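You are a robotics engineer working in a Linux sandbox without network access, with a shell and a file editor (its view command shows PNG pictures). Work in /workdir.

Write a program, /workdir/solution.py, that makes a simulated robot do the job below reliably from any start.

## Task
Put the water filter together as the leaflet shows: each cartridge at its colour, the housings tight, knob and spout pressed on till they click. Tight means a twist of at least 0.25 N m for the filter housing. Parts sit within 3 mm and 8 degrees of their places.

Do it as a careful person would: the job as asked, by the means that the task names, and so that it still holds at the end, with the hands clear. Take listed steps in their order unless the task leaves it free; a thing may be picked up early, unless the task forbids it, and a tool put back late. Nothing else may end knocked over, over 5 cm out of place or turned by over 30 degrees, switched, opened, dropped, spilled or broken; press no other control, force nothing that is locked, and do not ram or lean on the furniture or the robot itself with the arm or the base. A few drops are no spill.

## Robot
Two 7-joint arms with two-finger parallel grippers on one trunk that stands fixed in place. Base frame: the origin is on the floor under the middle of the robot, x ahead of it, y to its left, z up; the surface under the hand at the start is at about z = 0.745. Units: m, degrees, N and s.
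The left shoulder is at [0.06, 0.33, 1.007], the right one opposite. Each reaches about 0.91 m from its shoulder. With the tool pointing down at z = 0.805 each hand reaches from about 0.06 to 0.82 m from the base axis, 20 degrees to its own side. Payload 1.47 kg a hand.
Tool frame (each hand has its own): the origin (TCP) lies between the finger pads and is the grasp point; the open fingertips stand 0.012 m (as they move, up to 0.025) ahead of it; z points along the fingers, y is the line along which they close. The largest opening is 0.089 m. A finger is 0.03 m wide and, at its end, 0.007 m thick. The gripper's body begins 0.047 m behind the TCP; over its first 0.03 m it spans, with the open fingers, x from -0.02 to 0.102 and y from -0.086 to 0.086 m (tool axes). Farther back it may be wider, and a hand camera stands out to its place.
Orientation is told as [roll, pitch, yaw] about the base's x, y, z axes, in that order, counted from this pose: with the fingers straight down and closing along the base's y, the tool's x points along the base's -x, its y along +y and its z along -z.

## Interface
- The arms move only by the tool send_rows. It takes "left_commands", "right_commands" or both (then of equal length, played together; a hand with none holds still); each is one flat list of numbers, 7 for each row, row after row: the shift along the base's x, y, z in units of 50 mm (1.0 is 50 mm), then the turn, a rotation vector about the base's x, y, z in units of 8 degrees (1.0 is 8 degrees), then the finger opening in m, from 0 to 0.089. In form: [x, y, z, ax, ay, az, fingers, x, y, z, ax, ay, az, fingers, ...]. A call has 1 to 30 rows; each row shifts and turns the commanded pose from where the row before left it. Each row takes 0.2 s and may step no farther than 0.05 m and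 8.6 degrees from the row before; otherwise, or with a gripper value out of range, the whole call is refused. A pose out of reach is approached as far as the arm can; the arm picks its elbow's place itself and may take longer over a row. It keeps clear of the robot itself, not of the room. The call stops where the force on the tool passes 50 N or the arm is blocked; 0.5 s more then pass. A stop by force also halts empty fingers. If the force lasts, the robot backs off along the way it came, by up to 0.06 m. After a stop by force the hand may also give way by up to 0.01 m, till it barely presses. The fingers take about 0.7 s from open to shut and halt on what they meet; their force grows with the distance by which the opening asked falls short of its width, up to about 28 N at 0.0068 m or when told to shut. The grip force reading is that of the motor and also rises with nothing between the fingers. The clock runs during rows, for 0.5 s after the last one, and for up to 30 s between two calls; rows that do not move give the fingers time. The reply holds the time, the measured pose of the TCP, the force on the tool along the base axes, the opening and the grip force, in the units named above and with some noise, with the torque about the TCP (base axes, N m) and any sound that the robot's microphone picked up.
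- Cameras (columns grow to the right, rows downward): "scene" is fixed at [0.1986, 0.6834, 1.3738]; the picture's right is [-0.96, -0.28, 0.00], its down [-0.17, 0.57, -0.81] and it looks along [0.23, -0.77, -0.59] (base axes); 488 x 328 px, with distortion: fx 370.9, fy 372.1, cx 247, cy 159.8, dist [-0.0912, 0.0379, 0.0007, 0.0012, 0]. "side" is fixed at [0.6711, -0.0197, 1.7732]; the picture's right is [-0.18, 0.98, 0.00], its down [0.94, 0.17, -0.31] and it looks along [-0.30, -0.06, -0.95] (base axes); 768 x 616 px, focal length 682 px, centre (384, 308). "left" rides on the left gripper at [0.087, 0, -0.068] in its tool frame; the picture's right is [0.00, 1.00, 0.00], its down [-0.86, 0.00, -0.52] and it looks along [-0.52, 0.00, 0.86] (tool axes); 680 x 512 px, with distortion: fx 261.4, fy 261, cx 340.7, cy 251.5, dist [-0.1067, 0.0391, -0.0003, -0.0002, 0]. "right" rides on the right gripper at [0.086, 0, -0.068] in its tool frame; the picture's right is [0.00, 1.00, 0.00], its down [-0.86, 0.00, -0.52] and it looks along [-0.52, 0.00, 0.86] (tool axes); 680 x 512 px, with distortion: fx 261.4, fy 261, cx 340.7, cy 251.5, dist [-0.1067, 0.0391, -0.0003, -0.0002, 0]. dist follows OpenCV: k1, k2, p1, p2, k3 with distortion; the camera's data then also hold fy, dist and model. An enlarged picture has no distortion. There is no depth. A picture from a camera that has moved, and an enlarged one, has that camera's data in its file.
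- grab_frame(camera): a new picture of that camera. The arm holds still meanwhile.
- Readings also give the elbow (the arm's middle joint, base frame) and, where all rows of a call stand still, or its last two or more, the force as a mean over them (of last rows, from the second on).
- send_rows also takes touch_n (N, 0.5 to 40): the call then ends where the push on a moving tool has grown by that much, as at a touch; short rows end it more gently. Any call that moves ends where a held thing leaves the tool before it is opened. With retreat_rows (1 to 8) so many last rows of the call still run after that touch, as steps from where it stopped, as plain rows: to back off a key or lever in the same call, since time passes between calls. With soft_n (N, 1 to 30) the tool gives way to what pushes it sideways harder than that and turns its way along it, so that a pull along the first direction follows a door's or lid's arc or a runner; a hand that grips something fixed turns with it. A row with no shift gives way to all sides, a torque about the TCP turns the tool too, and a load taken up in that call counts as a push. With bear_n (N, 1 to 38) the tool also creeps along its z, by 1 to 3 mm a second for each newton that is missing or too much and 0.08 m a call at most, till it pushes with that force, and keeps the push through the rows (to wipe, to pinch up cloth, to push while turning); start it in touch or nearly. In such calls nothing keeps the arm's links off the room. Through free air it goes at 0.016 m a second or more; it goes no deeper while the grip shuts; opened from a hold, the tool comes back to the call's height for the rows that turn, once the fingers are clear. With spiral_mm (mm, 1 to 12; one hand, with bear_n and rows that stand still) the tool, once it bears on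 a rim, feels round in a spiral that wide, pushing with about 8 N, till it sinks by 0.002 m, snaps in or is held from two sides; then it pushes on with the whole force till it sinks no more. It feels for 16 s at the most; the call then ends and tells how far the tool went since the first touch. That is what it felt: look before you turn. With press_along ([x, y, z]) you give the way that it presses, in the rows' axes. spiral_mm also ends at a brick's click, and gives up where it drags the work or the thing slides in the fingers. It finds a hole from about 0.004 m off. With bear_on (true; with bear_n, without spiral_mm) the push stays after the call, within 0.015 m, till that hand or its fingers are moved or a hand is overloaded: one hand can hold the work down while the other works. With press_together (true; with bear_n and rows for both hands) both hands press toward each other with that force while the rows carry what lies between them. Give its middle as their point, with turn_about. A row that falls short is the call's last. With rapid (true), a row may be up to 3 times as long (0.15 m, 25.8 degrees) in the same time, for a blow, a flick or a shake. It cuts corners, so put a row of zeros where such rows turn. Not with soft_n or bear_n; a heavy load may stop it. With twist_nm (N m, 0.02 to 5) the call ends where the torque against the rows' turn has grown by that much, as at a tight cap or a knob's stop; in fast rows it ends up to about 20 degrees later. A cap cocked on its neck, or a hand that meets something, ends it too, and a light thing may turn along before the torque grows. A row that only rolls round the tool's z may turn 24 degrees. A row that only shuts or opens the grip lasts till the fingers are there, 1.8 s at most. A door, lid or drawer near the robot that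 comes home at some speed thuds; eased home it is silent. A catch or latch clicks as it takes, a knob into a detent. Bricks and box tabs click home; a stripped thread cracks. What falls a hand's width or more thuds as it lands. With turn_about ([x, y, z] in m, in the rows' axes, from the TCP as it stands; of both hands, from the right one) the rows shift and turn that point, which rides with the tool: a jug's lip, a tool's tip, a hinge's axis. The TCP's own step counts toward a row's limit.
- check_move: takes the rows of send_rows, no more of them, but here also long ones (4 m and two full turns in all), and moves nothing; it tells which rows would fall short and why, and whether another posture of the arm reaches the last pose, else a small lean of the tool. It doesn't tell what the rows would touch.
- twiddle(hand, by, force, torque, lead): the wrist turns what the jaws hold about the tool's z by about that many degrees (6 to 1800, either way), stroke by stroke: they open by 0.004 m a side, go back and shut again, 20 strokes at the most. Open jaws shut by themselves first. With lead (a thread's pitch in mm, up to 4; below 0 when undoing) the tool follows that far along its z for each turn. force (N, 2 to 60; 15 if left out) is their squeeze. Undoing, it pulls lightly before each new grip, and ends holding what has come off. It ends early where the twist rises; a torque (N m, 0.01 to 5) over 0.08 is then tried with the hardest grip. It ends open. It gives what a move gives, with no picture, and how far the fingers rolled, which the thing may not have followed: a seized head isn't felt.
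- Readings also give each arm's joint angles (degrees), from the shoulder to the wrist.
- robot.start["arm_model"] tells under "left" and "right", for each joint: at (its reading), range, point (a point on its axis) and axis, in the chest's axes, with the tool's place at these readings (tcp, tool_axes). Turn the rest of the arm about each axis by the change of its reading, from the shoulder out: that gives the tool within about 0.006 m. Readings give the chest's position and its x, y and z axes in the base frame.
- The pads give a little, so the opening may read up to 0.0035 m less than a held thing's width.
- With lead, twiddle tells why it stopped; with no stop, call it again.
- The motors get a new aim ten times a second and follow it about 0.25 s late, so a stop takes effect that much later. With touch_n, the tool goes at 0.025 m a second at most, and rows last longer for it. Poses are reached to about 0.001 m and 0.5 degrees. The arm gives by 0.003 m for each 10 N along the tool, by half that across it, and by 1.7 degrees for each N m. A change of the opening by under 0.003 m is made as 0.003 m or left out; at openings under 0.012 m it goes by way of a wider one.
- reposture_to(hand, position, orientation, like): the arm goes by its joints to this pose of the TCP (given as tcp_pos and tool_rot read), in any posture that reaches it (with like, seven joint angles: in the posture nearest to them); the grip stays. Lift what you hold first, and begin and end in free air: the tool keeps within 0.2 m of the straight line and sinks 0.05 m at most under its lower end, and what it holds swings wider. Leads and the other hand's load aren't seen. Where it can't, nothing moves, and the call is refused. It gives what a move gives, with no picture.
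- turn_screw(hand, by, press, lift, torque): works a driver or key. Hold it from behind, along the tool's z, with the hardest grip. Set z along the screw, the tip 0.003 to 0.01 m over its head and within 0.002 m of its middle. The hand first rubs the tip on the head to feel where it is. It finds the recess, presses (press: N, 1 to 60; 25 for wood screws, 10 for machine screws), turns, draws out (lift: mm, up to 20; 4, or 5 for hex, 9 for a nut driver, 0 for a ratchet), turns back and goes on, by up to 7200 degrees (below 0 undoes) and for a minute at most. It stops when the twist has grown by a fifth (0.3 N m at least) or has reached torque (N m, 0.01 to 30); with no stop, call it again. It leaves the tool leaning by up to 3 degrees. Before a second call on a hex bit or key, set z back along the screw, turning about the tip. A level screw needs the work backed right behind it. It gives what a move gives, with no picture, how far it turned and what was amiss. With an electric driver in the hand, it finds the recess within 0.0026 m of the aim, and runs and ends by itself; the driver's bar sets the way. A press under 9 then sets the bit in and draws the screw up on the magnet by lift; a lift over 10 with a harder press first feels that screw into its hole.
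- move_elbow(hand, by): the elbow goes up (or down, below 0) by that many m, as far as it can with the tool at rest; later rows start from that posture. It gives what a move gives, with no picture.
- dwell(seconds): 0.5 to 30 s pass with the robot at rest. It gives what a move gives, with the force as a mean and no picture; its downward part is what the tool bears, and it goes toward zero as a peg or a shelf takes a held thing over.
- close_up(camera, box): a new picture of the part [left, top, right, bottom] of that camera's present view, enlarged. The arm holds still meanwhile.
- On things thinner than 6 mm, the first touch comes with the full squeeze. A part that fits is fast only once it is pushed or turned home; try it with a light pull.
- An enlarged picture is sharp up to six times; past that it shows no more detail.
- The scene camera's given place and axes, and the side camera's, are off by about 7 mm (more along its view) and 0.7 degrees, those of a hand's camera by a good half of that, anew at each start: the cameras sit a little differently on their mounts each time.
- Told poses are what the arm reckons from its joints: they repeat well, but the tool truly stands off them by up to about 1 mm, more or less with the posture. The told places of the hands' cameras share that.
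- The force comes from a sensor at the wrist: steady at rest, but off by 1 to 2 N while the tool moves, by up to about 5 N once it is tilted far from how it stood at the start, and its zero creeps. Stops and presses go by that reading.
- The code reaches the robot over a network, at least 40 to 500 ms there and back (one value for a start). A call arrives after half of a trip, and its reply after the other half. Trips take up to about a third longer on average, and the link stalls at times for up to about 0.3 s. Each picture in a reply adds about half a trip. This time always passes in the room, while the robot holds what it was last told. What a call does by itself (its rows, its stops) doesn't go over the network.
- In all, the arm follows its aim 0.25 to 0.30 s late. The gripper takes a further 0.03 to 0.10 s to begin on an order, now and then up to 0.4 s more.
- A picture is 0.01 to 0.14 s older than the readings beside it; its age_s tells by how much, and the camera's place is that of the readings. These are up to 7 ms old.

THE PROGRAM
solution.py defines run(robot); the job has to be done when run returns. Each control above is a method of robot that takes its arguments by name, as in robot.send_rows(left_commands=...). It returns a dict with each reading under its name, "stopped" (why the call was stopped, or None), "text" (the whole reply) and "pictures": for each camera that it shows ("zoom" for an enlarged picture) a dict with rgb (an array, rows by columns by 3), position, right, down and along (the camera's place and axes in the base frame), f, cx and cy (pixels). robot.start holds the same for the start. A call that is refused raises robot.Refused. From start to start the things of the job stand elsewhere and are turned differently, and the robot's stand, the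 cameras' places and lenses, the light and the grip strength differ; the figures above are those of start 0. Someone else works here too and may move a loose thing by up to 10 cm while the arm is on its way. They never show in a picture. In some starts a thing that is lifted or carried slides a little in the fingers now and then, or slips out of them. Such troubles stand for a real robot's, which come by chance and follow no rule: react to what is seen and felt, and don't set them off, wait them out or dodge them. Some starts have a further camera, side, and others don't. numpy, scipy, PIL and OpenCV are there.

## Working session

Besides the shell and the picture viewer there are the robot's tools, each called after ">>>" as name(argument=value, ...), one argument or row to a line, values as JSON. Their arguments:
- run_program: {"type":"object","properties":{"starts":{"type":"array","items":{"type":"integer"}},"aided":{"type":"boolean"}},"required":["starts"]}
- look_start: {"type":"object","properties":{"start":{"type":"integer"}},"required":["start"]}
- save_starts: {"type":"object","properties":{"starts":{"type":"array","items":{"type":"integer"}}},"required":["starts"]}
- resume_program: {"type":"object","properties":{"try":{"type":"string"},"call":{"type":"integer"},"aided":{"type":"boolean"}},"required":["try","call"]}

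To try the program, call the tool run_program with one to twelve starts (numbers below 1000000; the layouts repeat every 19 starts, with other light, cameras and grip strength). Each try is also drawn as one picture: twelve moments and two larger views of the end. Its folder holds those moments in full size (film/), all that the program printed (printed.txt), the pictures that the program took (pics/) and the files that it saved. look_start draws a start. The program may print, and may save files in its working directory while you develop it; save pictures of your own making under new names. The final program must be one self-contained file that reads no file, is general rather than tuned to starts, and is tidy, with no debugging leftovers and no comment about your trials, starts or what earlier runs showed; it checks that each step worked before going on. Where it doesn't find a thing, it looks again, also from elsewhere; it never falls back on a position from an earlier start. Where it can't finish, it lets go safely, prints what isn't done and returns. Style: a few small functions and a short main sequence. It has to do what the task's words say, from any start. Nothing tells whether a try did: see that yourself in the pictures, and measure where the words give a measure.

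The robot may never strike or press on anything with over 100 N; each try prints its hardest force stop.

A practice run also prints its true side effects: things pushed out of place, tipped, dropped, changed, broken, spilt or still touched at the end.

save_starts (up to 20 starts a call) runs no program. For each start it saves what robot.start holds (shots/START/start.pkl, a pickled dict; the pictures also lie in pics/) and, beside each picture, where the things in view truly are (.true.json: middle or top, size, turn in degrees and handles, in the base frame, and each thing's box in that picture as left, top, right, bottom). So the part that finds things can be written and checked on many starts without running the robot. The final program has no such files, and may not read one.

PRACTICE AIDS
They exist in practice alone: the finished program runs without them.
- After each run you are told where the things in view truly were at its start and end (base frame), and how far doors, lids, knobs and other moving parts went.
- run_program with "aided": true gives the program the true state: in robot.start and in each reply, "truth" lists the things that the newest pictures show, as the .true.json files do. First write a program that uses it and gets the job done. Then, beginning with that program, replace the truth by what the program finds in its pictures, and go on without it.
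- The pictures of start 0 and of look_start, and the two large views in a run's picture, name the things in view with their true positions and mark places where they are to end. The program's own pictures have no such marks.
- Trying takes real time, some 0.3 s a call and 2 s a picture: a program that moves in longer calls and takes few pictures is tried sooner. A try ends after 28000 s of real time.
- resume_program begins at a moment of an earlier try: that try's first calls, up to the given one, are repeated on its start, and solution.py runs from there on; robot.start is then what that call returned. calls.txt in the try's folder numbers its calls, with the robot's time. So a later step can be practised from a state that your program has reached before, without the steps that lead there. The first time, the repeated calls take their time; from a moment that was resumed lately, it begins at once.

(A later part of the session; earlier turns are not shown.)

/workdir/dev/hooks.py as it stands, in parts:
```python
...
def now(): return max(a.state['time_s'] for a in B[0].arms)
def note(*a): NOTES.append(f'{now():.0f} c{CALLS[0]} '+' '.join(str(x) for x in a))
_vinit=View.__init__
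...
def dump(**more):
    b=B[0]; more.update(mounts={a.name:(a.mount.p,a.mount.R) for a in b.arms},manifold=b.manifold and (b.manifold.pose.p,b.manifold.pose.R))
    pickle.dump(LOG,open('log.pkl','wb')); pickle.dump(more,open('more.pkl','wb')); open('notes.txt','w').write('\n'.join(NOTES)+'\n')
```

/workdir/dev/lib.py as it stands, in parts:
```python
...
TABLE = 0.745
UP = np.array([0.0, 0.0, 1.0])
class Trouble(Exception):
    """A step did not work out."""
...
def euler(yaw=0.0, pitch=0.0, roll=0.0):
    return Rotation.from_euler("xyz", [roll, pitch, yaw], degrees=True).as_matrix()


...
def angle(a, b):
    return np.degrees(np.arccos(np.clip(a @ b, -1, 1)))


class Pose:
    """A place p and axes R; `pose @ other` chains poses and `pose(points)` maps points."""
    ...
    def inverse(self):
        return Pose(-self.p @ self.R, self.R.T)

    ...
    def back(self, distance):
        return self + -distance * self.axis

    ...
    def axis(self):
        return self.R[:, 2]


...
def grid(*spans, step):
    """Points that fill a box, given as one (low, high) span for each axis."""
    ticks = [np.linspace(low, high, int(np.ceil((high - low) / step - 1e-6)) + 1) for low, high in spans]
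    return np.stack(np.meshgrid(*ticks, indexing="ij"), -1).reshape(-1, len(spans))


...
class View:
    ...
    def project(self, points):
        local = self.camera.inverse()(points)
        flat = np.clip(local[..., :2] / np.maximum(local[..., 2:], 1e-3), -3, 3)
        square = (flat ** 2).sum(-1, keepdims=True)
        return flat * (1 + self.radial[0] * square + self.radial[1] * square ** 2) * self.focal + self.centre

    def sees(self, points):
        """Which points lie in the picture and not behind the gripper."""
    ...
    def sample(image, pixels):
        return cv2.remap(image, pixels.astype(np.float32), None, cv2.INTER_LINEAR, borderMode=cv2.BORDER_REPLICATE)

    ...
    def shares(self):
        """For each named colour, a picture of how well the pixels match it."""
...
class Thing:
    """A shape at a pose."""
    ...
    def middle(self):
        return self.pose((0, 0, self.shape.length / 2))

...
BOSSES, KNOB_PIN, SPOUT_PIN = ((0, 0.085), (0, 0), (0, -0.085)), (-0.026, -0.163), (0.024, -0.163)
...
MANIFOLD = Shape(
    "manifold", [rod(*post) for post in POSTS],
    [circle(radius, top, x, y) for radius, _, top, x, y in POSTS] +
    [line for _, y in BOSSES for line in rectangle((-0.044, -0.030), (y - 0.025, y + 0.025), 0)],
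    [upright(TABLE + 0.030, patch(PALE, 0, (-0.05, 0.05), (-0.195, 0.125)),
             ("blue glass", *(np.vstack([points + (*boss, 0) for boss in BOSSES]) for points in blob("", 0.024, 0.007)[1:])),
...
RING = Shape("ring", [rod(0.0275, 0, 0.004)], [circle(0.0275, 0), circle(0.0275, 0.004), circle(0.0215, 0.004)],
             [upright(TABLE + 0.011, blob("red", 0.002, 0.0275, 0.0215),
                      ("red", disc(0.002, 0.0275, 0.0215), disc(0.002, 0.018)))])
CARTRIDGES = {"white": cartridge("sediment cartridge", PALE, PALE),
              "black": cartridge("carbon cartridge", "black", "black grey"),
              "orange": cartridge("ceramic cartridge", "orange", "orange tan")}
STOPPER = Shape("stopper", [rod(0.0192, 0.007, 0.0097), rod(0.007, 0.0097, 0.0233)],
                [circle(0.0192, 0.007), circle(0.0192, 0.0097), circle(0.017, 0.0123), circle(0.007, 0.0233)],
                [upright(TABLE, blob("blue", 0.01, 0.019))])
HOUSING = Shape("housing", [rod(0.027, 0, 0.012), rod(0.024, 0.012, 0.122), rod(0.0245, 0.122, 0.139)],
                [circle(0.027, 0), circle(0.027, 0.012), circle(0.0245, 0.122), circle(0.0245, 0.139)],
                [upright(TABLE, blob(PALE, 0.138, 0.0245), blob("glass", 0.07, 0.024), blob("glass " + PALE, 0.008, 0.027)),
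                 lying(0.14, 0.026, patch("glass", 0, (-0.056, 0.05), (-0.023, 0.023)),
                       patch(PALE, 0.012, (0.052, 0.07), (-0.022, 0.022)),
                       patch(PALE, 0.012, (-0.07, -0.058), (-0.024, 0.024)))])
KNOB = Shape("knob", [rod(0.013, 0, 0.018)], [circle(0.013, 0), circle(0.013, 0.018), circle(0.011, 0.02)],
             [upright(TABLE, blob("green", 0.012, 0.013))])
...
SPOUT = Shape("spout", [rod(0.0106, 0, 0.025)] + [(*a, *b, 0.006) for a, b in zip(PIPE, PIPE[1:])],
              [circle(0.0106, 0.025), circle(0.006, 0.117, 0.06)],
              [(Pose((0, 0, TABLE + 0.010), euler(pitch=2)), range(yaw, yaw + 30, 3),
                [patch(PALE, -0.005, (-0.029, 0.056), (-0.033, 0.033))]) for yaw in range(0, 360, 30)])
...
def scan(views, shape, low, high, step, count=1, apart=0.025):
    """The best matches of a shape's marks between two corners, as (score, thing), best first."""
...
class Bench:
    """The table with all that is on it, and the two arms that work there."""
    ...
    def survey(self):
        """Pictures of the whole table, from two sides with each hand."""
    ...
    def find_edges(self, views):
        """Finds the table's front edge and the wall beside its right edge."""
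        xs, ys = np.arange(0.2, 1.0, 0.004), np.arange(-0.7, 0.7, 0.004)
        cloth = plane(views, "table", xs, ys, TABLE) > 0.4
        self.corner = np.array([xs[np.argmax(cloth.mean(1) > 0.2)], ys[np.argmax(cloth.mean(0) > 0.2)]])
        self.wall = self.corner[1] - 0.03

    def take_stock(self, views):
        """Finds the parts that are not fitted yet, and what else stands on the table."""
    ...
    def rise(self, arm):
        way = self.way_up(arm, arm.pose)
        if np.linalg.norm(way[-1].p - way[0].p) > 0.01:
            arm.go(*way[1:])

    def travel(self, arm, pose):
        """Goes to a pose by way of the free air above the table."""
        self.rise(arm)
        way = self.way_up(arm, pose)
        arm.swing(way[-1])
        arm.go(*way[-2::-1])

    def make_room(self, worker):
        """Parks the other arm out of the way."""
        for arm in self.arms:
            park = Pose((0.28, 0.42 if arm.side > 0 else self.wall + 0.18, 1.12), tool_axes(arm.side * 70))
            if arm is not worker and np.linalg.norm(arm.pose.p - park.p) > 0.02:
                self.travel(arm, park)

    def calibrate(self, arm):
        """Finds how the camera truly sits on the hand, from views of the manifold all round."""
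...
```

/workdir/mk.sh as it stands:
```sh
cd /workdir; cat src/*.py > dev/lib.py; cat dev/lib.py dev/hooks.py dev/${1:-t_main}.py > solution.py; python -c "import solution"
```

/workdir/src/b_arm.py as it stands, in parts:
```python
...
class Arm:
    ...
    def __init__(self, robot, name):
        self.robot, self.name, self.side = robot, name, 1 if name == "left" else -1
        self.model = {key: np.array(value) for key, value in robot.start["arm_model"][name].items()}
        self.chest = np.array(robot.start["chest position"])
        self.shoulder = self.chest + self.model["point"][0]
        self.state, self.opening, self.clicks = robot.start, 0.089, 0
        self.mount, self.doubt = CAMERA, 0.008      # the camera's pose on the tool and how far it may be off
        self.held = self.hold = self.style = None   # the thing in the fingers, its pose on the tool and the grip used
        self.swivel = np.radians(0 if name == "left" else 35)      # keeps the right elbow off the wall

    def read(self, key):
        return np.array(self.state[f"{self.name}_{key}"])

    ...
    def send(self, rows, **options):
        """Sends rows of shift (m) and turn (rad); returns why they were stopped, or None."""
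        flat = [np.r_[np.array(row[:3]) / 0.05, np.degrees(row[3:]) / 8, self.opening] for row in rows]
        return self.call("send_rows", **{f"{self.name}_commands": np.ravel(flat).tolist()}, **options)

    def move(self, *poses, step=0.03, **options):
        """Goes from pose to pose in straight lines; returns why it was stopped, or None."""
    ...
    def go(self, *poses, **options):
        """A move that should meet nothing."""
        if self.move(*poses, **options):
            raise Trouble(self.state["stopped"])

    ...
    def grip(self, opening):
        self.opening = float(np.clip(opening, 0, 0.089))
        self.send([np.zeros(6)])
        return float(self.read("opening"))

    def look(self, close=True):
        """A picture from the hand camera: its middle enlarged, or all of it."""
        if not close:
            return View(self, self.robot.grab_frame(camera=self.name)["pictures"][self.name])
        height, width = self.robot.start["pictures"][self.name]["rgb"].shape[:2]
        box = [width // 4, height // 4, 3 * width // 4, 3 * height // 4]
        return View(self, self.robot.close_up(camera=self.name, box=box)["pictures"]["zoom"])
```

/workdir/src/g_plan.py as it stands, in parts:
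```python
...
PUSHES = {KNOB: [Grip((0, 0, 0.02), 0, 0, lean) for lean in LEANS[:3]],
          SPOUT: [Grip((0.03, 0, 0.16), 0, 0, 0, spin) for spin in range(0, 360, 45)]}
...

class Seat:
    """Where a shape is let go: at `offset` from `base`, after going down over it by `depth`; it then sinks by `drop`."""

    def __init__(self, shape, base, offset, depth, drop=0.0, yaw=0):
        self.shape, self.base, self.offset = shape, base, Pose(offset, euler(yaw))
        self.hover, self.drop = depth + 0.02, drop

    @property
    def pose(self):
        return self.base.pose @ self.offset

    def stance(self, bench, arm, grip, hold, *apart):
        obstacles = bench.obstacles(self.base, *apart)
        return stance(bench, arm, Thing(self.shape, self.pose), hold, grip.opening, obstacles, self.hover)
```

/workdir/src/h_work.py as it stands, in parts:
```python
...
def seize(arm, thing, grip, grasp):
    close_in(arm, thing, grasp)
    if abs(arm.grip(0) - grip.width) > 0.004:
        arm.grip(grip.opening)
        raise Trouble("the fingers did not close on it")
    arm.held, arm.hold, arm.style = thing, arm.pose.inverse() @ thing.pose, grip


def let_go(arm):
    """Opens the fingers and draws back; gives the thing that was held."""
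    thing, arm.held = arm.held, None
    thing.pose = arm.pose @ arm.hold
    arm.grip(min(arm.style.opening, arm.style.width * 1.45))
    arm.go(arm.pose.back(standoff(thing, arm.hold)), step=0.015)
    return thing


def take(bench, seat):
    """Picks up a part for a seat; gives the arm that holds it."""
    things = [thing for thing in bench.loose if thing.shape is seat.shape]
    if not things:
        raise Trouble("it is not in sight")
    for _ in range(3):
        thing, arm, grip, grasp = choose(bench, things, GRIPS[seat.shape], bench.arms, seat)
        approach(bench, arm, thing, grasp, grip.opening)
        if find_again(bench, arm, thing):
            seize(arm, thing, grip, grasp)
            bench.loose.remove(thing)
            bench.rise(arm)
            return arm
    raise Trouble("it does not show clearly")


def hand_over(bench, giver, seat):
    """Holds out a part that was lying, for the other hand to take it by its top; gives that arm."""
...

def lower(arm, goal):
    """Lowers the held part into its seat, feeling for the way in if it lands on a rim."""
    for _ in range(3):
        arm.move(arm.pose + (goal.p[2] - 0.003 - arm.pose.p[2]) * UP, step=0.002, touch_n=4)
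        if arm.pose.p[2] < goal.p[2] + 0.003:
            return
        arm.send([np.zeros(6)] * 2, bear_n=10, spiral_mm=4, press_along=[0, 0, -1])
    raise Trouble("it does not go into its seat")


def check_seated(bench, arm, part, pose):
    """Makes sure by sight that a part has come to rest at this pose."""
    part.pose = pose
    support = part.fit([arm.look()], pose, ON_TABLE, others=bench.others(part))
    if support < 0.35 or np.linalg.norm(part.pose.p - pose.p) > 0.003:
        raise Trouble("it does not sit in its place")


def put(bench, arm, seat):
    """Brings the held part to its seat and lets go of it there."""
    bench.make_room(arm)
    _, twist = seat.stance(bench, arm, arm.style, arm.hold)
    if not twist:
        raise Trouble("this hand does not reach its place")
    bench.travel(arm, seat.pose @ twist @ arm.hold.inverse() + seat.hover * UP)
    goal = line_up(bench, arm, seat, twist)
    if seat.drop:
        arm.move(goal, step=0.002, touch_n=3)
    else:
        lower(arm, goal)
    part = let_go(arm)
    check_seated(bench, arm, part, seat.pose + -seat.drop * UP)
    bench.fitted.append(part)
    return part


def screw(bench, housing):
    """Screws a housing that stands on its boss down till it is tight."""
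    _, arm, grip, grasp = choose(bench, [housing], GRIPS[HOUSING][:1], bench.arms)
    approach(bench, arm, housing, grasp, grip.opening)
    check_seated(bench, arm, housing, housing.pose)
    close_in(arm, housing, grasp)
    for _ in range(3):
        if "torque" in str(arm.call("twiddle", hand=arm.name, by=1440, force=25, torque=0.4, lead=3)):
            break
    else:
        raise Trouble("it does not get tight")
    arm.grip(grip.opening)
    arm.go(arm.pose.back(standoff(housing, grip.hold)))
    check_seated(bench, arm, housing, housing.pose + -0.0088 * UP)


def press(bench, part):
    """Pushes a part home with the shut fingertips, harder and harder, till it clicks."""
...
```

>>> run_program(
  starts=[0,11],
)

```text
start 0: the program ran to its end; ended at 157 s after 88 calls; force stops 0; side effects: none; picture: runs/014_start0/film.png
truly, at the start (base frame, m): seal ring middle [0.332, -0.007, 0.758], turned -2.0 degrees; sediment cartridge middle [0.528, 0.166, 0.792], turned 140.0 degrees; cartridge stopper middle [0.542, -0.041, 0.757], turned 111.0 degrees; seal ring middle [0.33, -0.094, 0.758], turned -2.0 degrees; carbon cartridge middle [0.619, 0.256, 0.792], turned 172.0 degrees; cartridge stopper middle [0.647, 0.167, 0.757], turned 6.0 degrees; seal ring middle [0.327, -0.181, 0.758], turned -2.0 degrees; ceramic cartridge middle [0.348, 0.191, 0.792], turned 145.0 degrees; cartridge stopper middle [0.417, 0.276, 0.757], turned 171.0 degrees; filter housing middle [0.542, -0.284, 0.815], turned 3.0 degrees; filter housing middle [0.441, -0.25, 0.815], turned 0.0 degrees; filter housing middle [0.395, -0.377, 0.771], turned 115.0 degrees; swan spout middle [0.52, -0.178, 0.835], turned -94.0 degrees; tap knob middle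 [0.307, -0.28, 0.755], turned -72.0 degrees; seal rest middle [0.33, -0.094, 0.75], turned -92.0 degrees; spout stand middle [0.521, -0.163, 0.759], turned -94.0 degrees
truly, at the end (base frame, m): seal ring middle [0.425, 0.07, 0.777], turned 5.0 degrees; sediment cartridge middle [0.528, 0.166, 0.792], turned 140.0 degrees; cartridge stopper middle [0.542, -0.041, 0.757], turned 111.0 degrees; seal ring middle [0.314, -0.036, 0.757], turned -168.0 degrees; carbon cartridge middle [0.619, 0.256, 0.792], turned 172.0 degrees; cartridge stopper middle [0.647, 0.167, 0.757], turned 6.0 degrees; seal ring middle [0.327, -0.18, 0.758], turned -2.0 degrees; ceramic cartridge middle [0.348, 0.191, 0.792], turned 145.0 degrees; cartridge stopper middle [0.417, 0.276, 0.757], turned 171.0 degrees; filter housing middle [0.542, -0.284, 0.815], turned 3.0 degrees; filter housing middle [0.441, -0.25, 0.815], turned 0.0 degrees; filter housing middle [0.395, -0.377, 0.771], turned 115.0 degrees; swan spout middle [0.52, -0.178, 0.835], turned -94.0 degrees; tap knob middle [0.307, -0.28, 0.755], turned -72.0 degrees; seal rest middle [0.33, -0.093, 0.75], turned -92.0 degrees; ribbed roller middle [0.305, 0.41, 0.765], turned -90.0 degrees
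TROUBLE ring stopped in row 12 (right hand): the held thing left the tool; the commanded pose is now the measured one 157.1

start 11: the program ran to its end; ended at 381 s after 233 calls; force stops 0; side effects: none; picture: runs/014_start11/film.png
truly, at the start (base frame, m): seal ring middle [0.474, 0.055, 0.758], turned 3.0 degrees; sediment cartridge middle [0.659, 0.269, 0.792], turned 165.0 degrees; cartridge stopper middle [0.72, 0.042, 0.757], turned -178.0 degrees; seal ring middle [0.479, -0.031, 0.758], turned 3.0 degrees; carbon cartridge middle [0.602, 0.304, 0.792], turned 103.0 degrees; cartridge stopper middle [0.558, 0.212, 0.757], turned 75.0 degrees; seal ring middle [0.485, -0.118, 0.758], turned 3.0 degrees; ceramic cartridge middle [0.687, 0.133, 0.792], turned -121.0 degrees; cartridge stopper middle [0.703, -0.069, 0.757], turned 83.0 degrees; filter housing middle [0.721, -0.389, 0.771], turned -7.0 degrees; filter housing middle [0.592, -0.387, 0.815], turned -24.0 degrees; filter housing middle [0.595, -0.281, 0.771], turned 87.0 degrees; swan spout middle [0.726, -0.191, 0.835], turned -123.0 degrees; tap knob middle [0.488, -0.223, 0.755], turned -72.0 degrees; seal rest middle [0.479, -0.031, 0.75], turned -87.0 degrees; ribbed roller middle [0.455, 0.41, 0.765], turned -90.0 degrees
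truly, at the end (base frame, m): seal ring middle [0.574, 0.07, 0.777], turned 5.0 degrees; sediment cartridge middle [0.575, 0.07, 0.834], turned 162.0 degrees; cartridge stopper middle [0.72, 0.042, 0.757], turned -178.0 degrees; seal ring middle [0.575, -0.015, 0.777], turned -8.0 degrees; carbon cartridge middle [0.575, -0.015, 0.834], turned 83.0 degrees; cartridge stopper middle [0.576, 0.07, 0.887], turned 53.0 degrees; seal ring middle [0.575, -0.1, 0.777], turned 9.0 degrees; ceramic cartridge middle [0.575, -0.1, 0.834], turned -141.0 degrees; cartridge stopper middle [0.669, -0.128, 0.758], turned 79.0 degrees; filter housing middle [0.721, -0.389, 0.771], turned -7.0 degrees; filter housing middle [0.592, -0.387, 0.815], turned -24.0 degrees; filter housing middle [0.595, -0.281, 0.771], turned 87.0 degrees; swan spout middle [0.726, -0.191, 0.835], turned -123.0 degrees; tap knob middle [0.488, -0.223, 0.755], turned -72.0 degrees; spout stand middle [0.734, -0.178, 0.759], turned -123.0 degrees; leaflet middle [0.913, -0.071, 0.878], turned -90.0 degrees
TROUBLE stopper it is not where it was 380.5
```

```bash
cd /workdir && sed -n '10,200p' runs/014_start11/notes.txt | grep -v "send_rows {'touch_n': 5}" | cut -c1-190 | head -90; sed -n '22,32p' runs/014_start0/notes.txt | cut -c1-220
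```

```text
87 c51 choose ring [0.473 0.055 0.758] right tilt 0 roll 5 cpu 0.9
101 c55 find_again True v12 [0.4745 0.0562 0.756 ] 0.92
109 c62 seize 0.0113 [-0.0002  0.021   0.0261]
117 c66   fit line_up v13 ring 0.92 d [ 0.8  0.2 -0. ] r [-0.5  0.2  0.1] at [0.5757 0.0694 0.8268]
117 c66   fit line_up v13 manifold 0.57 d [-0.1  0.2  0. ] r [ 0.   0.  -0.1] at [ 0.5751 -0.0151  0.775 ]
125 c71    r send_rows {'touch_n': 3} [0.5586 0.0831 0.824 ] F [0.  0.  0.4] o 0.0113  
127 c74   fit check_seated v14 ring 0.88 d [-0.8  0.9  0. ] r [0. 0. 0.] at [0.5744 0.0708 0.775 ]
127 c74 put 
127 c74 choose ring [ 0.478 -0.032  0.758] right tilt 0 roll 2 cpu 0.6
136 c79 find_again True v15 [ 0.4798 -0.0312  0.756 ] 0.93
144 c86 seize 0.0113 [-0.      0.0221  0.0251]
151 c90   fit line_up v16 ring 0.76 d [-0.1  0.7 -0.7] r [-0.9  1.5  0.1] at [ 0.5743 -0.0152  0.8252]
151 c90   fit line_up v16 manifold 0.87 d [0.2 0.1 0. ] r [0. 0. 0.] at [ 0.5753 -0.0151  0.775 ]
159 c95    r send_rows {'touch_n': 3} [0.5636 0.0029 0.8233] F [-0.4  0.   0.1] o 0.0113  
162 c98   fit check_seated v17 ring 0.78 d [0.4 0.6 0. ] r [ 0.  0. -0.] at [ 0.5757 -0.0145  0.775 ]
162 c98 put 
162 c98 choose ring [ 0.484 -0.119  0.758] right tilt 0 roll 1 cpu 0.2
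170 c103 find_again True v18 [ 0.485  -0.1179  0.756 ] 0.86
178 c110 seize 0.0113 [-0.0001  0.0218  0.0257]
186 c114   fit line_up v19 ring 0.86 d [ 0.6  0.6 -0.3] r [-0.5  0.8  0.2] at [ 0.5746 -0.1006  0.826 ]
186 c114   fit line_up v19 manifold 0.81 d [ 0. -0.  0.] r [ 0.  0. -0.] at [ 0.5753 -0.0151  0.775 ]
193 c118    r send_rows {'touch_n': 3} [ 0.5635 -0.0824  0.8236] F [-0.9  0.   0.4] o 0.0113  
195 c121   fit check_seated v20 ring 0.75 d [0.4 0.3 0. ] r [ 0.  0. -0.] at [ 0.5755 -0.0997  0.775 ]
195 c121 put 
195 c121 choose sediment cartridge [0.659 0.269 0.792] left tilt 12 roll -61 cpu 1.5
210 c128 find_again True v21 [0.6585 0.2689 0.745 ] 0.90
219 c135 seize 0.0335 [0.0179 0.0002 0.0895]
225 c139   fit line_up v22 sediment  0.96 d [-0.1  0.1 -0.1] r [ 0.2 -0.4  0.2] at [0.5762 0.0703 0.8241]
225 c139   fit line_up v22 manifold 0.81 d [-0.4  0.2  0. ] r [0. 0. 0.] at [ 0.5749 -0.0149  0.775 ]
234 c144    l send_rows {'touch_n': 4} [0.576  0.07   0.8783] F [-0.8 -0.1  2.9] o 0.0335  
234 c144 lower [ 0.4  0.4 -0.1]
237 c147   fit check_seated v23 sediment  0.93 d [ 0.2 -0.2  0. ] r [0. 0. 0.] at [0.5752 0.0699 0.787 ]
237 c147 put 
237 c147 choose carbon cartridge [0.602 0.304 0.792] left tilt 0 roll -7 cpu 1.5
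246 c152 find_again True v24 [0.6018 0.3036 0.745 ] 0.95
256 c159 seize 0.0335 [ 0.0006 -0.      0.0892]
263 c163   fit line_up v25 carbon ca 0.91 d [-0.3  0.1 -0.5] r [ 0.1  0.  -0. ] at [ 0.5756 -0.013   0.8237]
263 c163   fit line_up v25 manifold 0.85 d [ 0.1 -0.1  0. ] r [ 0.  0. -0.] at [ 0.575 -0.015  0.775]
267 c168   fit line_up v26 carbon ca 0.87 d [0. 0. 0.] r [ 0. -0.  0.] at [ 0.5753 -0.0147  0.8249]
267 c168   fit line_up v26 manifold 0.81 d [ 0.2 -0.1  0. ] r [0. 0. 0.] at [ 0.5751 -0.0152  0.775 ]
276 c173    l send_rows {'touch_n': 4} [ 0.5756 -0.0145  0.8765] F [-0.2 -0.2 -0.2] o 0.0335 stopped in row 22 (left hand): the force on the tool changed by as much as was asked; the command
276 c173 lower [ 0.2  0.2 -0.2]
279 c176   fit check_seated v27 carbon ca 0.90 d [ 0.6 -0.4  0. ] r [0. 0. 0.] at [ 0.5757 -0.0155  0.787 ]
279 c176 put 
279 c176 choose ceramic cartridge [0.687 0.133 0.792] left tilt 12 roll -3 cpu 0.3
286 c181 find_again True v28 [0.6868 0.1333 0.745 ] 0.93
295 c188 seize 0.0331 [-0.0176  0.0001  0.0896]
301 c192   fit line_up v29 ceramic c 0.94 d [-0.7  0.7 -0.6] r [ 0.2 -0.3 -0.2] at [ 0.5749 -0.0994  0.8245]
301 c192   fit line_up v29 manifold 0.82 d [ 0.1 -0.   0. ] r [ 0.   0.  -0.1] at [ 0.5753 -0.0152  0.775 ]
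311 c197    l send_rows {'touch_n': 4} [ 0.5755 -0.0998  0.8783] F [-0.2  0.2  0.3] o 0.0331  
311 c197 lower [ 0.2 -0.1 -0.6]
313 c200   fit check_seated v30 ceramic c 0.86 d [0.4 0.  0. ] r [0. 0. 0.] at [ 0.5754 -0.1002  0.787 ]
313 c200 put 
313 c200 choose stopper [0.558 0.211 0.757] left tilt 0 roll 3 cpu 1.6
322 c205 find_again True v31 [0.5579 0.2116 0.745 ] 0.81
331 c212 seize 0.014 [-0.0002 -0.0004  0.0394]
337 c216   fit line_up v32 stopper 0.94 d [-0.4 -0.8 -0. ] r [-0.2 -0.1 -0. ] at [0.5748 0.0689 0.9026]
337 c216   fit line_up v32 sediment  0.85 d [-0.1  0.1  0. ] r [ 0.  0. -0.] at [0.5751 0.0699 0.787 ]
345 c221    l send_rows {'touch_n': 4} [0.5765 0.0702 0.9186] F [-0.6  0.3  0. ] o 0.014 stopped in row 15 (left hand): the force on the tool changed by as much as was asked; the commanded p
362 c222    l send_rows {'bear_n': 10, 'spiral_mm': 4} [0.5765 0.0709 0.9121] F [-3.6 -1.9  8.1] o 0.014  
363 c223    l send_rows {'touch_n': 4} [0.5766 0.0709 0.9121] F [-3.9 -1.9  8.4] o 0.014  
363 c223 lower [ 1.1  0.8 -2.8]
366 c226   fit check_seated v33 stopper 0.80 d [ 1.3 -0.4  0. ] r [0.  0.  0.1] at [0.5764 0.0695 0.8755]
366 c226 put 
366 c226 choose stopper [ 0.703 -0.069  0.757] right tilt 0 roll -2 cpu 1.1
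380 c233 Traceback (most recent call last):
  File "solution.py", line 1008, in run
    try: install(b, seat)
         ~~~~~~~^^^^^^^^^
  File "solution.py", line 983, in install
    arm = take(bench, seat)
  File "solution.py", line 819, in take
    if find_again(bench, arm, thing):
       ~~~~~~~~~~^^^^^^^^^^^^^^^^^^^
  File "solution.py", line 965, in g
    t0=time.process_time(); r=f(*a,**k); x=''
                              ~^^^^^^^^
  File "solution.py", line 779, in find_again
    raise Trouble("it is not where it was")
<run_path>.Trouble: it is not where it was

152 c85    r send_rows {'touch_n': 5} [ 0.316  -0.0771  0.7857] F [0.  0.1 0.2] o 0.0204  
153 c86    r send_rows {'touch_n': 5} [ 0.3169 -0.0772  0.7811] F [0.1 0.2 0.2] o 0.0204  
154 c87 seize 0.0115 [-0.0005  0.0212  0.0251]
157 c88    r send_rows {} [ 0.3163 -0.0786  1.0567] F [-0.2  0.2  0.2] o 0.0 stopped in row 12 (right hand): the held thing left the tool; the commanded pose is now the measured one thud
157 c88 Traceback (most recent call last):
  File "solution.py", line 1008, in run
    try: install(b, seat)
         ~~~~~~~^^^^^^^^^
  File "solution.py", line 983, in install
    arm = take(bench, seat)
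  File "solution.py", line 822, in take
```

```bash
cd /workdir && python - <<'E'
s=open('src/g_plan.py').read()
old=s[s.index("class Seat"):]
new='''class Seat:
    """Where a shape is let go: at `offset` from `base`, after going down over it by `depth`; it then sinks by `drop`."""

    def __init__(self, shape, base, offset, depth, drop=0.0, yaw=0):
        self.shape, self.base, self.offset = shape, base, Pose(offset, euler(yaw))
        self.hover, self.drop = depth + 0.02, drop
        self.part, self.fast = Thing(shape, self.pose), False

    @property
    def pose(self):
        return self.base.pose @ self.offset

    def stance(self, bench, arm, grip, hold, *apart):
        obstacles = bench.obstacles(self.base, *apart)
        return stance(bench, arm, Thing(self.shape, self.pose), hold, grip.opening, obstacles, self.hover)


'''
open('src/g_plan.py','w').write(s.replace(old,new))
s=open('src/h_work.py').read()
old=s[s.index("def lower"):s.index("def check_seated")]
new='''def lower(arm, goal):
    """Lowers the held part into its seat, feeling for the way in if it lands on a rim."""
    for attempt in range(4):
        if attempt > 1:
            arm.send([np.zeros(6)] * 2, bear_n=10, spiral_mm=4, press_along=[0, 0, -1])
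        arm.move(arm.pose + (goal.p[2] - 0.002 - arm.pose.p[2]) * UP, step=0.002, touch_n=8 if attempt else 4)
        if arm.pose.p[2] < goal.p[2] + 0.0025:
            return
    raise Trouble("it does not go into its seat")


'''
s=s.replace(old,new)
old=s[s.index("    part = let_go(arm)\n    check_seated"):s.index("def screw")]
new='''    let_go(arm)
    check_seated(bench, arm, seat.part, seat.pose + -seat.drop * UP)
    bench.fitted.append(seat.part)


def set_down(bench, arm):
    """Puts the held part on a free spot, as nearly upright as the grip allows, or else back where it came from."""
    part, obstacles = arm.held, bench.obstacles()
    spots = grid((bench.corner[0] + 0.08, 0.64), (bench.wall + 0.15, 0.33), step=0.03)
    room = np.minimum(cKDTree(obstacles[:, :2]).query(spots)[0], 0.11) - 0.02 * np.abs(spots[:, 1])
    poses = [Pose((*spot, 0), euler(yaw)) @ rest for rest, _, _ in part.shape.rests if rest.p[2] == TABLE
             for spot in spots[np.argsort(-room)[:6]] for yaw in (0,)]
    for pose in poses + [arm.origin]:
        _, twist = stance(bench, arm, Thing(part.shape, pose), arm.hold, arm.style.opening, obstacles)
        if twist:
            break
    goal = pose @ (twist or Pose()) @ arm.hold.inverse()
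    bench.make_room(arm)
    bench.travel(arm, goal + 0.04 * UP)
    arm.move(goal + -0.005 * UP, step=0.002, touch_n=4)
    bench.loose.append(let_go(arm))


'''
s=s.replace(old,new)
s=s.replace("    arm.held, arm.hold, arm.style = thing, arm.pose.inverse() @ thing.pose, grip","    arm.held, arm.hold, arm.style, arm.origin = thing, arm.pose.inverse() @ thing.pose, grip, thing.pose")
open('src/h_work.py','w').write(s)
s=open('src/b_arm.py').read()
s=s.replace("self.held = self.hold = self.style = None   # the thing in the fingers, its pose on the tool and the grip used",
"self.held, self.hold = None, None           # the thing in the fingers and its pose on the tool\n        self.style, self.origin = None, None        # the grip used on it and the pose it was taken from")
open('src/b_arm.py','w').write(s)
E
cat > src/i_main.py <<'E'
# ---------------------------------------------------------------- the job

def read_labels(views, manifold):
    """The colours of the labels beside the three bosses."""
    labels = [manifold.pose(grid((-0.040, -0.034), (y - 0.018, y + 0.018), (0, 0), step=0.003)) for _, y in BOSSES]

    def amount(colour, points):
        return sum(np.sum(view.sample(view.shares[colour], view.project(points)[None]) * view.sees(points)) for view in views)
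    return max(permutations(CARTRIDGES), key=lambda colours: sum(map(amount, colours, labels)))


def prepare(bench):
    """Finds everything; gives the seats in the order of the leaflet."""
    views = bench.survey()
    bench.find_edges(views)
    bench.manifold = manifold = scan(views, MANIFOLD, bench.corner, (0.75, 0.3), 0.003)[0][1]
    for arm in bench.arms:
        bench.calibrate(arm)
    bench.take_stock(views)
    cartridges = [Seat(CARTRIDGES[colour], manifold, (*boss, 0.012), 0.018)
                  for boss, colour in zip(BOSSES, read_labels(views, manifold))]
    return [*(Seat(RING, manifold, (*boss, 0.0232), 0.008, drop=0.0232) for boss in BOSSES), *cartridges,
            *(Seat(STOPPER, seat.part, (0, 0, 0.088), 0.007) for seat in cartridges),
            *(Seat(HOUSING, manifold, (*boss, 0.0128), 0.113) for boss in BOSSES),
            Seat(KNOB, manifold, (*KNOB_PIN, 0), 0.012), Seat(SPOUT, manifold, (*SPOUT_PIN, 0), 0.016, yaw=-90)]


def install(bench, seat):
    """Brings a part to its seat, unless it is there already, and makes it fast."""
    clicks = sum(arm.clicks for arm in bench.arms)
    if seat.part not in bench.fitted:
        arm = take(bench, seat)
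        if arm.hold.axis[2] > -0.7:
            arm = hand_over(bench, arm, seat)
        put(bench, arm, seat)
    if seat.shape is HOUSING:
        screw(bench, seat.part)
    if seat.shape in PUSHES and clicks == sum(arm.clicks for arm in bench.arms):
        press(bench, seat.part)
    seat.fast = True


def clear_hands(bench):
    """Lets go of whatever is held, safely, and lifts both hands away."""
    for arm in sorted(bench.arms, key=lambda arm: arm.held is not None):
        if arm.held and arm.grip(0) > arm.style.width / 2:
            set_down(bench, arm)
        arm.held = None
        if arm.pose.axis[2] > -0.85:
            arm.go(arm.pose.back(0.08))
        bench.rise(arm)


def run(robot):
    bench, seats = Bench(robot), []
    for attempt in range(8):
        try:
            if attempt:
                clear_hands(bench)
            if attempt and seats:
                bench.take_stock(bench.survey())
            seats = seats or prepare(bench)
            for seat in seats:
                if not seat.fast:
                    install(bench, seat)
            break
        except Trouble as trouble:
            print("Trouble:", trouble)
    clear_hands(bench)
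    if not seats or not all(seat.fast for seat in seats):
        print("Not done:", ", ".join(seat.shape.name for seat in seats if not seat.fast) or "all of it")
E
cat > dev/t_main.py <<'E'
_run=run; _Bench=Bench.__init__
def binit(self,robot): _Bench(self,robot); B[0]=self
Bench.__init__=binit
_print=print; SEEN=[]
def print(*a):
    import traceback,sys
    tb=sys.exc_info()[2]; where='>'.join(f.name for f in traceback.extract_tb(tb) if f.name not in('g','run','install')) if tb else ''
    note('#####',*a,where); _print(f'{now():.0f}',' '.join(map(str,a)).replace('; the commanded pose is now the measured one','')[:110],where,'|',CUR[0])
    if tb:
        SEEN.append((CUR[0],where))
        if SEEN.count(SEEN[-1])>=MAXREP: raise SystemError('stop')
CUR=['']; MAXREP=2
_install=install
def install(bench,seat):
    CUR[0]=f'{seat.shape.name[:4]}{seat.offset.p[1]:+.2f}' if seat.shape is not STOPPER else 'stop-'+seat.base.shape.name[:3]; note('=====',CUR[0]); _install(bench,seat)
_ts=Bench.take_stock
def ts(self,V):
    _ts(self,V); note('stock',f'v{V[0].index}',[(t.shape.name[:3],*t.middle.round(3).tolist(),int(angle(t.pose.axis,UP))) for t in self.loose])
Bench.take_stock=ts
def run(robot):
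    try: _run(robot)
    except SystemError: pass
    finally: dump()
E
sh mk.sh
```

```text
(no output)
```

>>> run_program(
  starts=[11,5,2,16],
)

```text
start 11: the program ran to its end; ended at 562 s after 339 calls; force stops 0; side effects: none; picture: runs/015_start11/film.png
truly, at the start (base frame, m): seal ring middle [0.474, 0.055, 0.758], turned 3.0 degrees; sediment cartridge middle [0.659, 0.269, 0.792], turned 165.0 degrees; cartridge stopper middle [0.72, 0.042, 0.757], turned -178.0 degrees; seal ring middle [0.479, -0.031, 0.758], turned 3.0 degrees; carbon cartridge middle [0.602, 0.304, 0.792], turned 103.0 degrees; cartridge stopper middle [0.558, 0.212, 0.757], turned 75.0 degrees; seal ring middle [0.485, -0.118, 0.758], turned 3.0 degrees; ceramic cartridge middle [0.687, 0.133, 0.792], turned -121.0 degrees; cartridge stopper middle [0.703, -0.069, 0.757], turned 83.0 degrees; filter housing middle [0.721, -0.389, 0.771], turned -7.0 degrees; filter housing middle [0.592, -0.387, 0.815], turned -24.0 degrees; filter housing middle [0.595, -0.281, 0.771], turned 87.0 degrees; swan spout middle [0.726, -0.191, 0.835], turned -123.0 degrees; tap knob middle [0.488, -0.223, 0.755], turned -72.0 degrees; seal rest middle [0.479, -0.031, 0.75], turned -87.0 degrees; ribbed roller middle [0.455, 0.41, 0.765], turned -90.0 degrees
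truly, at the end (base frame, m): seal ring middle [0.575, 0.07, 0.777], turned 6.0 degrees; sediment cartridge middle [0.575, 0.07, 0.834], turned -106.0 degrees; cartridge stopper middle [0.575, -0.015, 0.887], turned -158.0 degrees; seal ring middle [0.575, -0.015, 0.777], turned -9.0 degrees; carbon cartridge middle [0.575, -0.015, 0.834], turned 73.0 degrees; cartridge stopper middle [0.575, 0.07, 0.889], turned 54.0 degrees; seal ring middle [0.575, -0.1, 0.777], turned 14.0 degrees; ceramic cartridge middle [0.575, -0.1, 0.834], turned -141.0 degrees; cartridge stopper middle [0.576, -0.1, 0.89], turned 71.0 degrees; filter housing middle [0.721, -0.389, 0.771], turned -7.0 degrees; filter housing middle [0.592, -0.387, 0.815], turned -24.0 degrees; filter housing middle [0.595, -0.281, 0.771], turned 87.0 degrees; swan spout middle [0.726, -0.191, 0.835], turned -123.0 degrees; tap knob middle [0.488, -0.223, 0.755], turned -72.0 degrees; spout stand middle [0.734, -0.178, 0.759], turned -123.0 degrees; ribbed roller middle [0.455, 0.41, 0.765], turned -90.0 degrees
372 Trouble: it is not where it was take>find_again | stop-car
522 Trouble: it is not where it was take>find_again | hous+0.09
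562 Trouble: it is not where it was take>find_again | hous+0.09

start 5: the program ran to its end; ended at 454 s after 267 calls; force stops 0; side effects: none; picture: runs/015_start5/film.png
truly, at the start (base frame, m): seal ring middle [0.341, 0.051, 0.758], turned 19.0 degrees; sediment cartridge middle [0.602, 0.136, 0.792], turned 79.0 degrees; cartridge stopper middle [0.608, 0.239, 0.757], turned 65.0 degrees; seal ring middle [0.369, -0.031, 0.758], turned 19.0 degrees; carbon cartridge middle [0.54, 0.163, 0.792], turned -7.0 degrees; cartridge stopper middle [0.394, 0.214, 0.757], turned 147.0 degrees; seal ring middle [0.398, -0.113, 0.758], turned 19.0 degrees; ceramic cartridge middle [0.616, -0.028, 0.792], turned 103.0 degrees; cartridge stopper middle [0.339, 0.14, 0.757], turned -175.0 degrees; filter housing middle [0.597, -0.331, 0.771], turned 75.0 degrees; filter housing middle [0.424, -0.428, 0.771], turned 75.0 degrees; filter housing middle [0.48, -0.305, 0.815], turned 0.0 degrees; swan spout middle [0.63, -0.185, 0.835], turned -96.0 degrees; tap knob middle [0.391, -0.286, 0.755], turned -24.0 degrees; seal rest middle [0.369, -0.031, 0.75], turned -71.0 degrees; spout stand middle [0.632, -0.17, 0.759], turned -96.0 degrees
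truly, at the end (base frame, m): seal ring middle [0.474, 0.021, 0.777], turned 33.0 degrees; sediment cartridge middle [0.475, 0.02, 0.834], turned 59.0 degrees; cartridge stopper middle [0.608, 0.239, 0.757], turned 65.0 degrees; seal ring middle [0.475, -0.065, 0.777], turned 6.0 degrees; carbon cartridge middle [0.475, -0.065, 0.834], turned -27.0 degrees; cartridge stopper middle [0.373, 0.128, 0.758], turned -171.0 degrees; seal ring middle [0.475, -0.149, 0.777], turned -32.0 degrees; ceramic cartridge middle [0.475, -0.15, 0.834], turned 103.0 degrees; cartridge stopper middle [0.475, 0.02, 0.887], turned 166.0 degrees; filter housing middle [0.597, -0.331, 0.771], turned 75.0 degrees; filter housing middle [0.424, -0.428, 0.771], turned 75.0 degrees; filter housing middle [0.48, -0.305, 0.815], turned 0.0 degrees; swan spout middle [0.63, -0.185, 0.835], turned -96.0 degrees; tap knob middle [0.391, -0.286, 0.755], turned -24.0 degrees; ribbed roller middle [0.355, 0.36, 0.765], turned -90.0 degrees; brown studded roller middle [0.435, 0.36, 0.76], turned -90.0 degrees
449 Trouble: stopped in row 13 (right hand): the held thing left the tool take>rise>go | stop-car
452 Trouble: it found no way there; nothing moved survey>swing>call>call | stop-car
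454 Trouble: it found no way there; nothing moved survey>swing>call>call | stop-car

start 2: the program ran to its end; ended at 746 s after 388 calls; force stops 0; side effects: none; picture: runs/015_start2/film.png
truly, at the start (base frame, m): seal ring middle [0.438, 0.182, 0.758], turned 12.0 degrees; sediment cartridge middle [0.726, 0.267, 0.792], turned 109.0 degrees; cartridge stopper middle [0.747, 0.142, 0.757], turned 113.0 degrees; seal ring middle [0.456, 0.097, 0.758], turned 12.0 degrees; carbon cartridge middle [0.572, 0.34, 0.792], turned 105.0 degrees; cartridge stopper middle [0.423, 0.341, 0.757], turned 7.0 degrees; seal ring middle [0.474, 0.012, 0.758], turned 12.0 degrees; ceramic cartridge middle [0.594, 0.249, 0.792], turned -42.0 degrees; cartridge stopper middle [0.614, 0.45, 0.757], turned -140.0 degrees; filter housing middle [0.686, -0.196, 0.771], turned 177.0 degrees; filter housing middle [0.686, -0.364, 0.771], turned -71.0 degrees; filter housing middle [0.542, -0.247, 0.771], turned -179.0 degrees; swan spout middle [0.753, 0.028, 0.835], turned -52.0 degrees; tap knob middle [0.494, -0.112, 0.755], turned 51.0 degrees; seal rest middle [0.456, 0.097, 0.75], turned -78.0 degrees; ribbed roller middle [0.455, 0.51, 0.765], turned -90.0 degrees
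truly, at the end (base frame, m): seal ring middle [0.575, 0.171, 0.777], turned -27.0 degrees; sediment cartridge middle [0.575, 0.17, 0.834], turned 99.0 degrees; cartridge stopper middle [0.576, 0.085, 0.886], turned 101.0 degrees; seal ring middle [0.575, 0.086, 0.777], turned 23.0 degrees; carbon cartridge middle [0.575, 0.085, 0.834], turned 72.0 degrees; cartridge stopper middle [0.575, 0.17, 0.888], turned -16.0 degrees; seal ring middle [0.575, 0.001, 0.777], turned 13.0 degrees; ceramic cartridge middle [0.575, 0.0, 0.834], turned -120.0 degrees; cartridge stopper middle [0.575, 0.0, 0.887], turned 123.0 degrees; filter housing middle [0.575, 0.17, 0.85], turned -147.0 degrees; filter housing middle [0.686, -0.364, 0.771], turned -71.0 degrees; filter housing middle [0.542, -0.247, 0.771], turned -179.0 degrees; swan spout middle [0.753, 0.028, 0.835], turned -52.0 degrees; tap knob middle [0.494, -0.112, 0.755], turned 51.0 degrees; spout stand middle [0.744, 0.04, 0.759], turned -52.0 degrees; seal rest middle [0.453, 0.092, 0.75], turned -78.0 degrees
704 Trouble: it is not where it was take>find_again | hous+0.00
746 Trouble: it is not where it was take>find_again | hous+0.00

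start 16: the program ran to its end; ended at 1087 s after 472 calls; force stops 0; side effects: none; picture: runs/015_start16/film.png
truly, at the start (base frame, m): seal ring middle [0.451, 0.047, 0.758], turned 7.0 degrees; sediment cartridge middle [0.645, 0.106, 0.792], turned -78.0 degrees; cartridge stopper middle [0.682, 0.027, 0.757], turned 168.0 degrees; seal ring middle [0.462, -0.039, 0.758], turned 7.0 degrees; carbon cartridge middle [0.639, 0.195, 0.792], turned 31.0 degrees; cartridge stopper middle [0.462, 0.229, 0.757], turned 116.0 degrees; seal ring middle [0.473, -0.125, 0.758], turned 7.0 degrees; ceramic cartridge middle [0.562, 0.158, 0.792], turned 153.0 degrees; cartridge stopper middle [0.689, -0.069, 0.757], turned -16.0 degrees; filter housing middle [0.728, -0.349, 0.771], turned 97.0 degrees; filter housing middle [0.554, -0.433, 0.771], turned 51.0 degrees; filter housing middle [0.562, -0.316, 0.771], turned 90.0 degrees; swan spout middle [0.741, -0.173, 0.835], turned -65.0 degrees; tap knob middle [0.469, -0.215, 0.755], turned -76.0 degrees; red studded roller middle [0.47, 0.51, 0.76], turned -90.0 degrees; end knob middle [0.465, 0.582, 0.757], turned 0.0 degrees
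truly, at the end (base frame, m): seal ring middle [0.575, 0.021, 0.777], turned 13.0 degrees; sediment cartridge middle [0.575, 0.02, 0.834], turned -87.0 degrees; cartridge stopper middle [0.575, -0.151, 0.887], turned -143.0 degrees; seal ring middle [0.575, -0.065, 0.777], turned 5.0 degrees; carbon cartridge middle [0.575, -0.065, 0.834], turned 8.0 degrees; cartridge stopper middle [0.575, 0.02, 0.887], turned 98.0 degrees; seal ring middle [0.574, -0.15, 0.777], turned -7.0 degrees; ceramic cartridge middle [0.575, -0.15, 0.834], turned 121.0 degrees; cartridge stopper middle [0.575, -0.065, 0.887], turned 3.0 degrees; filter housing middle [0.575, -0.065, 0.85], turned 39.0 degrees; filter housing middle [0.575, 0.02, 0.85], turned 89.0 degrees; filter housing middle [0.562, -0.316, 0.771], turned 90.0 degrees; swan spout middle [0.741, -0.173, 0.835], turned -65.0 degrees; tap knob middle [0.469, -0.215, 0.755], turned -76.0 degrees; spout stand middle [0.735, -0.159, 0.759], turned -65.0 degrees; seal rest middle [0.462, -0.039, 0.75], turned -83.0 degrees
802 Trouble: it is not where it was take>find_again | hous+0.00
1041 Trouble: it is not where it was take>find_again | hous-0.09
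1087 Trouble: it is not where it was take>find_again | hous-0.09
```

```bash
cd /workdir && cat > dev/n.sh <<'E'
# n.sh RUN FROM TO  (time range)
awk -v a=$2 -v b=$3 '$1>=a && $1<=b' /workdir/runs/$1/notes.txt | grep -v "send_rows {'touch_n': 5}.*o 0.[0-9]*  *$" | sed -e 's/; the command.*//; s/stopped in row/row/; s/ (\(left\|right\) hand)//; s/the force on the tool changed by as much as was asked/TOUCH/; s/send_rows //; s/  */ /g' | cut -c1-${4:-170}
E
sh dev/n.sh 015_start11 410 500 | grep -v "fit line_up\|find_again\|choose"; echo; sh dev/n.sh 015_start16 440 660; sh dev/n.sh 015_start5 440 460; tail -5 runs/015_start5/calls.txt | cut -c1-400
```

```text
424 c257 seize 0.0137 [-0.0077 0.0005 0.0411]
438 c266 l {'touch_n': 4} [ 0.5746 -0.0143 0.9195] F [-0.3 -0.2 -0.1] o 0.0137 row 16: TOUCH
440 c267 l {'touch_n': 8} [ 0.5753 -0.0149 0.9191] F [-1.3 0.1 4. ] o 0.0137 
456 c268 l {'bear_n': 10, 'spiral_mm': 4} [ 0.5744 -0.0145 0.9146] F [0.9 0.8 5.9] o 0.0137 
457 c269 l {'touch_n': 8} [ 0.5744 -0.0145 0.9146] F [0.4 0.7 6.5] o 0.0137 
457 c269 lower [ 0. -0.4 -2. ]
460 c272 fit check_seated v42 stopper 0.76 d [ 0.4 -0.3 0. ] r [0. 0. 0.] at [ 0.5756 -0.0154 0.875 ]
460 c272 put 
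460 c272 ===== stop-cer
483 c286 seize 0.0137 [-0.0075 -0.0008 0.0407]

441 c229 l {'touch_n': 8} [0.5739 0.0166 0.9136] F [1.5 2.4 8.4] o 0.0139 
441 c229 lower [-1.3 -3.6 -1.7]
444 c232 fit check_seated v33 stopper 0.80 d [-0.2 -0.3 0. ] r [0. 0. 0.] at [0.5751 0.0203 0.875 ]
444 c232 put 
444 c232 ===== stop-car
444 c232 choose stopper [ 0.688 -0.069 0.757] right tilt 0 roll -13 cpu 3.5
463 c239 find_again True v34 [ 0.6883 -0.0691 0.745 ] 0.80
473 c246 seize 0.0136 [0.0002 0.0001 0.0388]
480 c250 fit line_up v35 stopper 0.96 d [0.3 0.2 0.4] r [ 0.3 -0.4 -0. ] at [ 0.5753 -0.0642 0.9024]
480 c250 fit line_up v35 carbon ca 0.93 d [-0.3 -0.3 0. ] r [ 0. 0. -0.] at [ 0.5747 -0.0654 0.787 ]
488 c255 r {'touch_n': 4} [ 0.575 -0.0647 0.9184] F [0.6 0.4 0.6] o 0.0136 row 14: TOUCH
490 c256 r {'touch_n': 8} [ 0.5753 -0.065 0.9176] F [-0.2 0.4 -0.1] o 0.0136 row 5: TOUCH
508 c257 r {'bear_n': 10, 'spiral_mm': 4} [ 0.5736 -0.0661 0.9128] F [1.5 1.3 8.3] o 0.0136 
509 c258 r {'touch_n': 8} [ 0.5736 -0.0661 0.9128] F [1. 1.5 9.9] o 0.0136 
509 c258 lower [-1. -0.7 -0.6]
512 c261 fit check_seated v36 stopper 0.72 d [0.3 0.5 0. ] r [0. 0. 0.] at [ 0.5751 -0.0649 0.875 ]
512 c261 put 
512 c261 ===== stop-cer
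512 c261 choose stopper [0.681 0.027 0.757] left tilt 12 roll -67 cpu 1.8
528 c268 find_again True v37 [0.6816 0.0272 0.745 ] 0.95
537 c275 seize 0.0136 [-0.0075 -0. 0.0409]
545 c279 fit line_up v38 stopper 0.98 d [0.3 0.2 0.2] r [-0.1 -0.1 0. ] at [ 0.5759 -0.1497 0.9024]
545 c279 fit line_up v38 ceramic c 0.98 d [0.3 0.3 0. ] r [0. 0. 0.] at [ 0.5753 -0.1497 0.787 ]
554 c284 l {'touch_n': 4} [ 0.5748 -0.1494 0.9208] F [-0.1 0.4 0.6] o 0.0136 row 15: TOUCH
556 c285 l {'touch_n': 8} [ 0.5752 -0.1499 0.9208] F [-0.8 0.8 6.3] o 0.0136 
573 c286 l {'bear_n': 10, 'spiral_mm': 4} [ 0.5738 -0.1519 0.9154] F [0. 1.4 8.2] o 0.0136 
574 c287 l {'touch_n': 8} [ 0.5739 -0.1519 0.9154] F [0.2 1.6 8.3] o 0.0136 
574 c287 lower [ 0. -2.6 -1. ]
577 c290 fit check_seated v39 stopper 0.78 d [-0.2 -0.3 0. ] r [0. 0. 0.] at [ 0.5751 -0.15 0.875 ]
577 c290 put 
577 c290 ===== hous+0.09
577 c290 choose housing [ 0.554 -0.432 0.771] right tilt 0 roll -28 cpu 2.1
595 c297 find_again True v40 [ 0.495 -0.3828 0.771 ] 0.40 0.15
607 c304 seize 0.0487 [-0.0626 0.001 0.0153]
611 c305 choose housing [0.42 0. 1.04] left tilt 35 roll 83 cpu 0.2
624 c311 fit hand_over v41 housing 0.63 d [-1.7 0.5 1.2] r [ 0.1 0.4 -0.2] at [ 0.4183 -0.0487 0.992 ]
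635 c318 seize 0.0487 [-0.0287 0.0008 0.1388]
638 c320 hand_over 
647 c326 fit line_up v42 housing 0.73 d [ 0.2 -0.7 4.7] r [-0.1 1.3 0.4] at [0.575 0.0196 0.9254]
647 c326 fit line_up v42 manifold 0.67 d [ 0.4 -0.3 0. ] r [ 0. 0. -0.3] at [ 0.5753 -0.0654 0.775 ]
650 c329 fit line_up v43 housing 0.69 d [ 0.6 -0.6 0.2] r [-0.2 -0.2 0.1] at [0.5767 0.0189 0.921 ]
650 c329 fit line_up v43 manifold 0.74 d [ 0.1 -0.2 0. ] r [ 0. 0. -0.2] at [ 0.5754 -0.0657 0.775 ]
655 c334 fit line_up v44 housing 0.72 d [ 0.3 -0.4 -0. ] r [-0.2 -0.1 0.1] at [0.5773 0.0184 0.9211]
655 c334 fit line_up v44 manifold 0.73 d [ 0.4 -0.1 0. ] r [ 0. 0. -0.1] at [ 0.5759 -0.0658 0.775 ]
446 c259 seize 0.014 [0.0001 0.0001 0.039 ]
449 c260 r {} [0.3923 0.2081 1.0598] F [-0.1 0.2 0. ] o 0.0 row 13: the held thing left the tool
449 c260 ##### Trouble: row 13: the held thing left the tool
452 c264 ##### Trouble: it found no way there; nothing moved survey>swing>call>call
454 c267 ##### Trouble: it found no way there; nothing moved survey>swing>call>call
261 449.5 s send_rows
262 451.0 s send_rows
263 452.1 s send_rows
264 453.1 s send_rows
265 453.9 s send_rows
```

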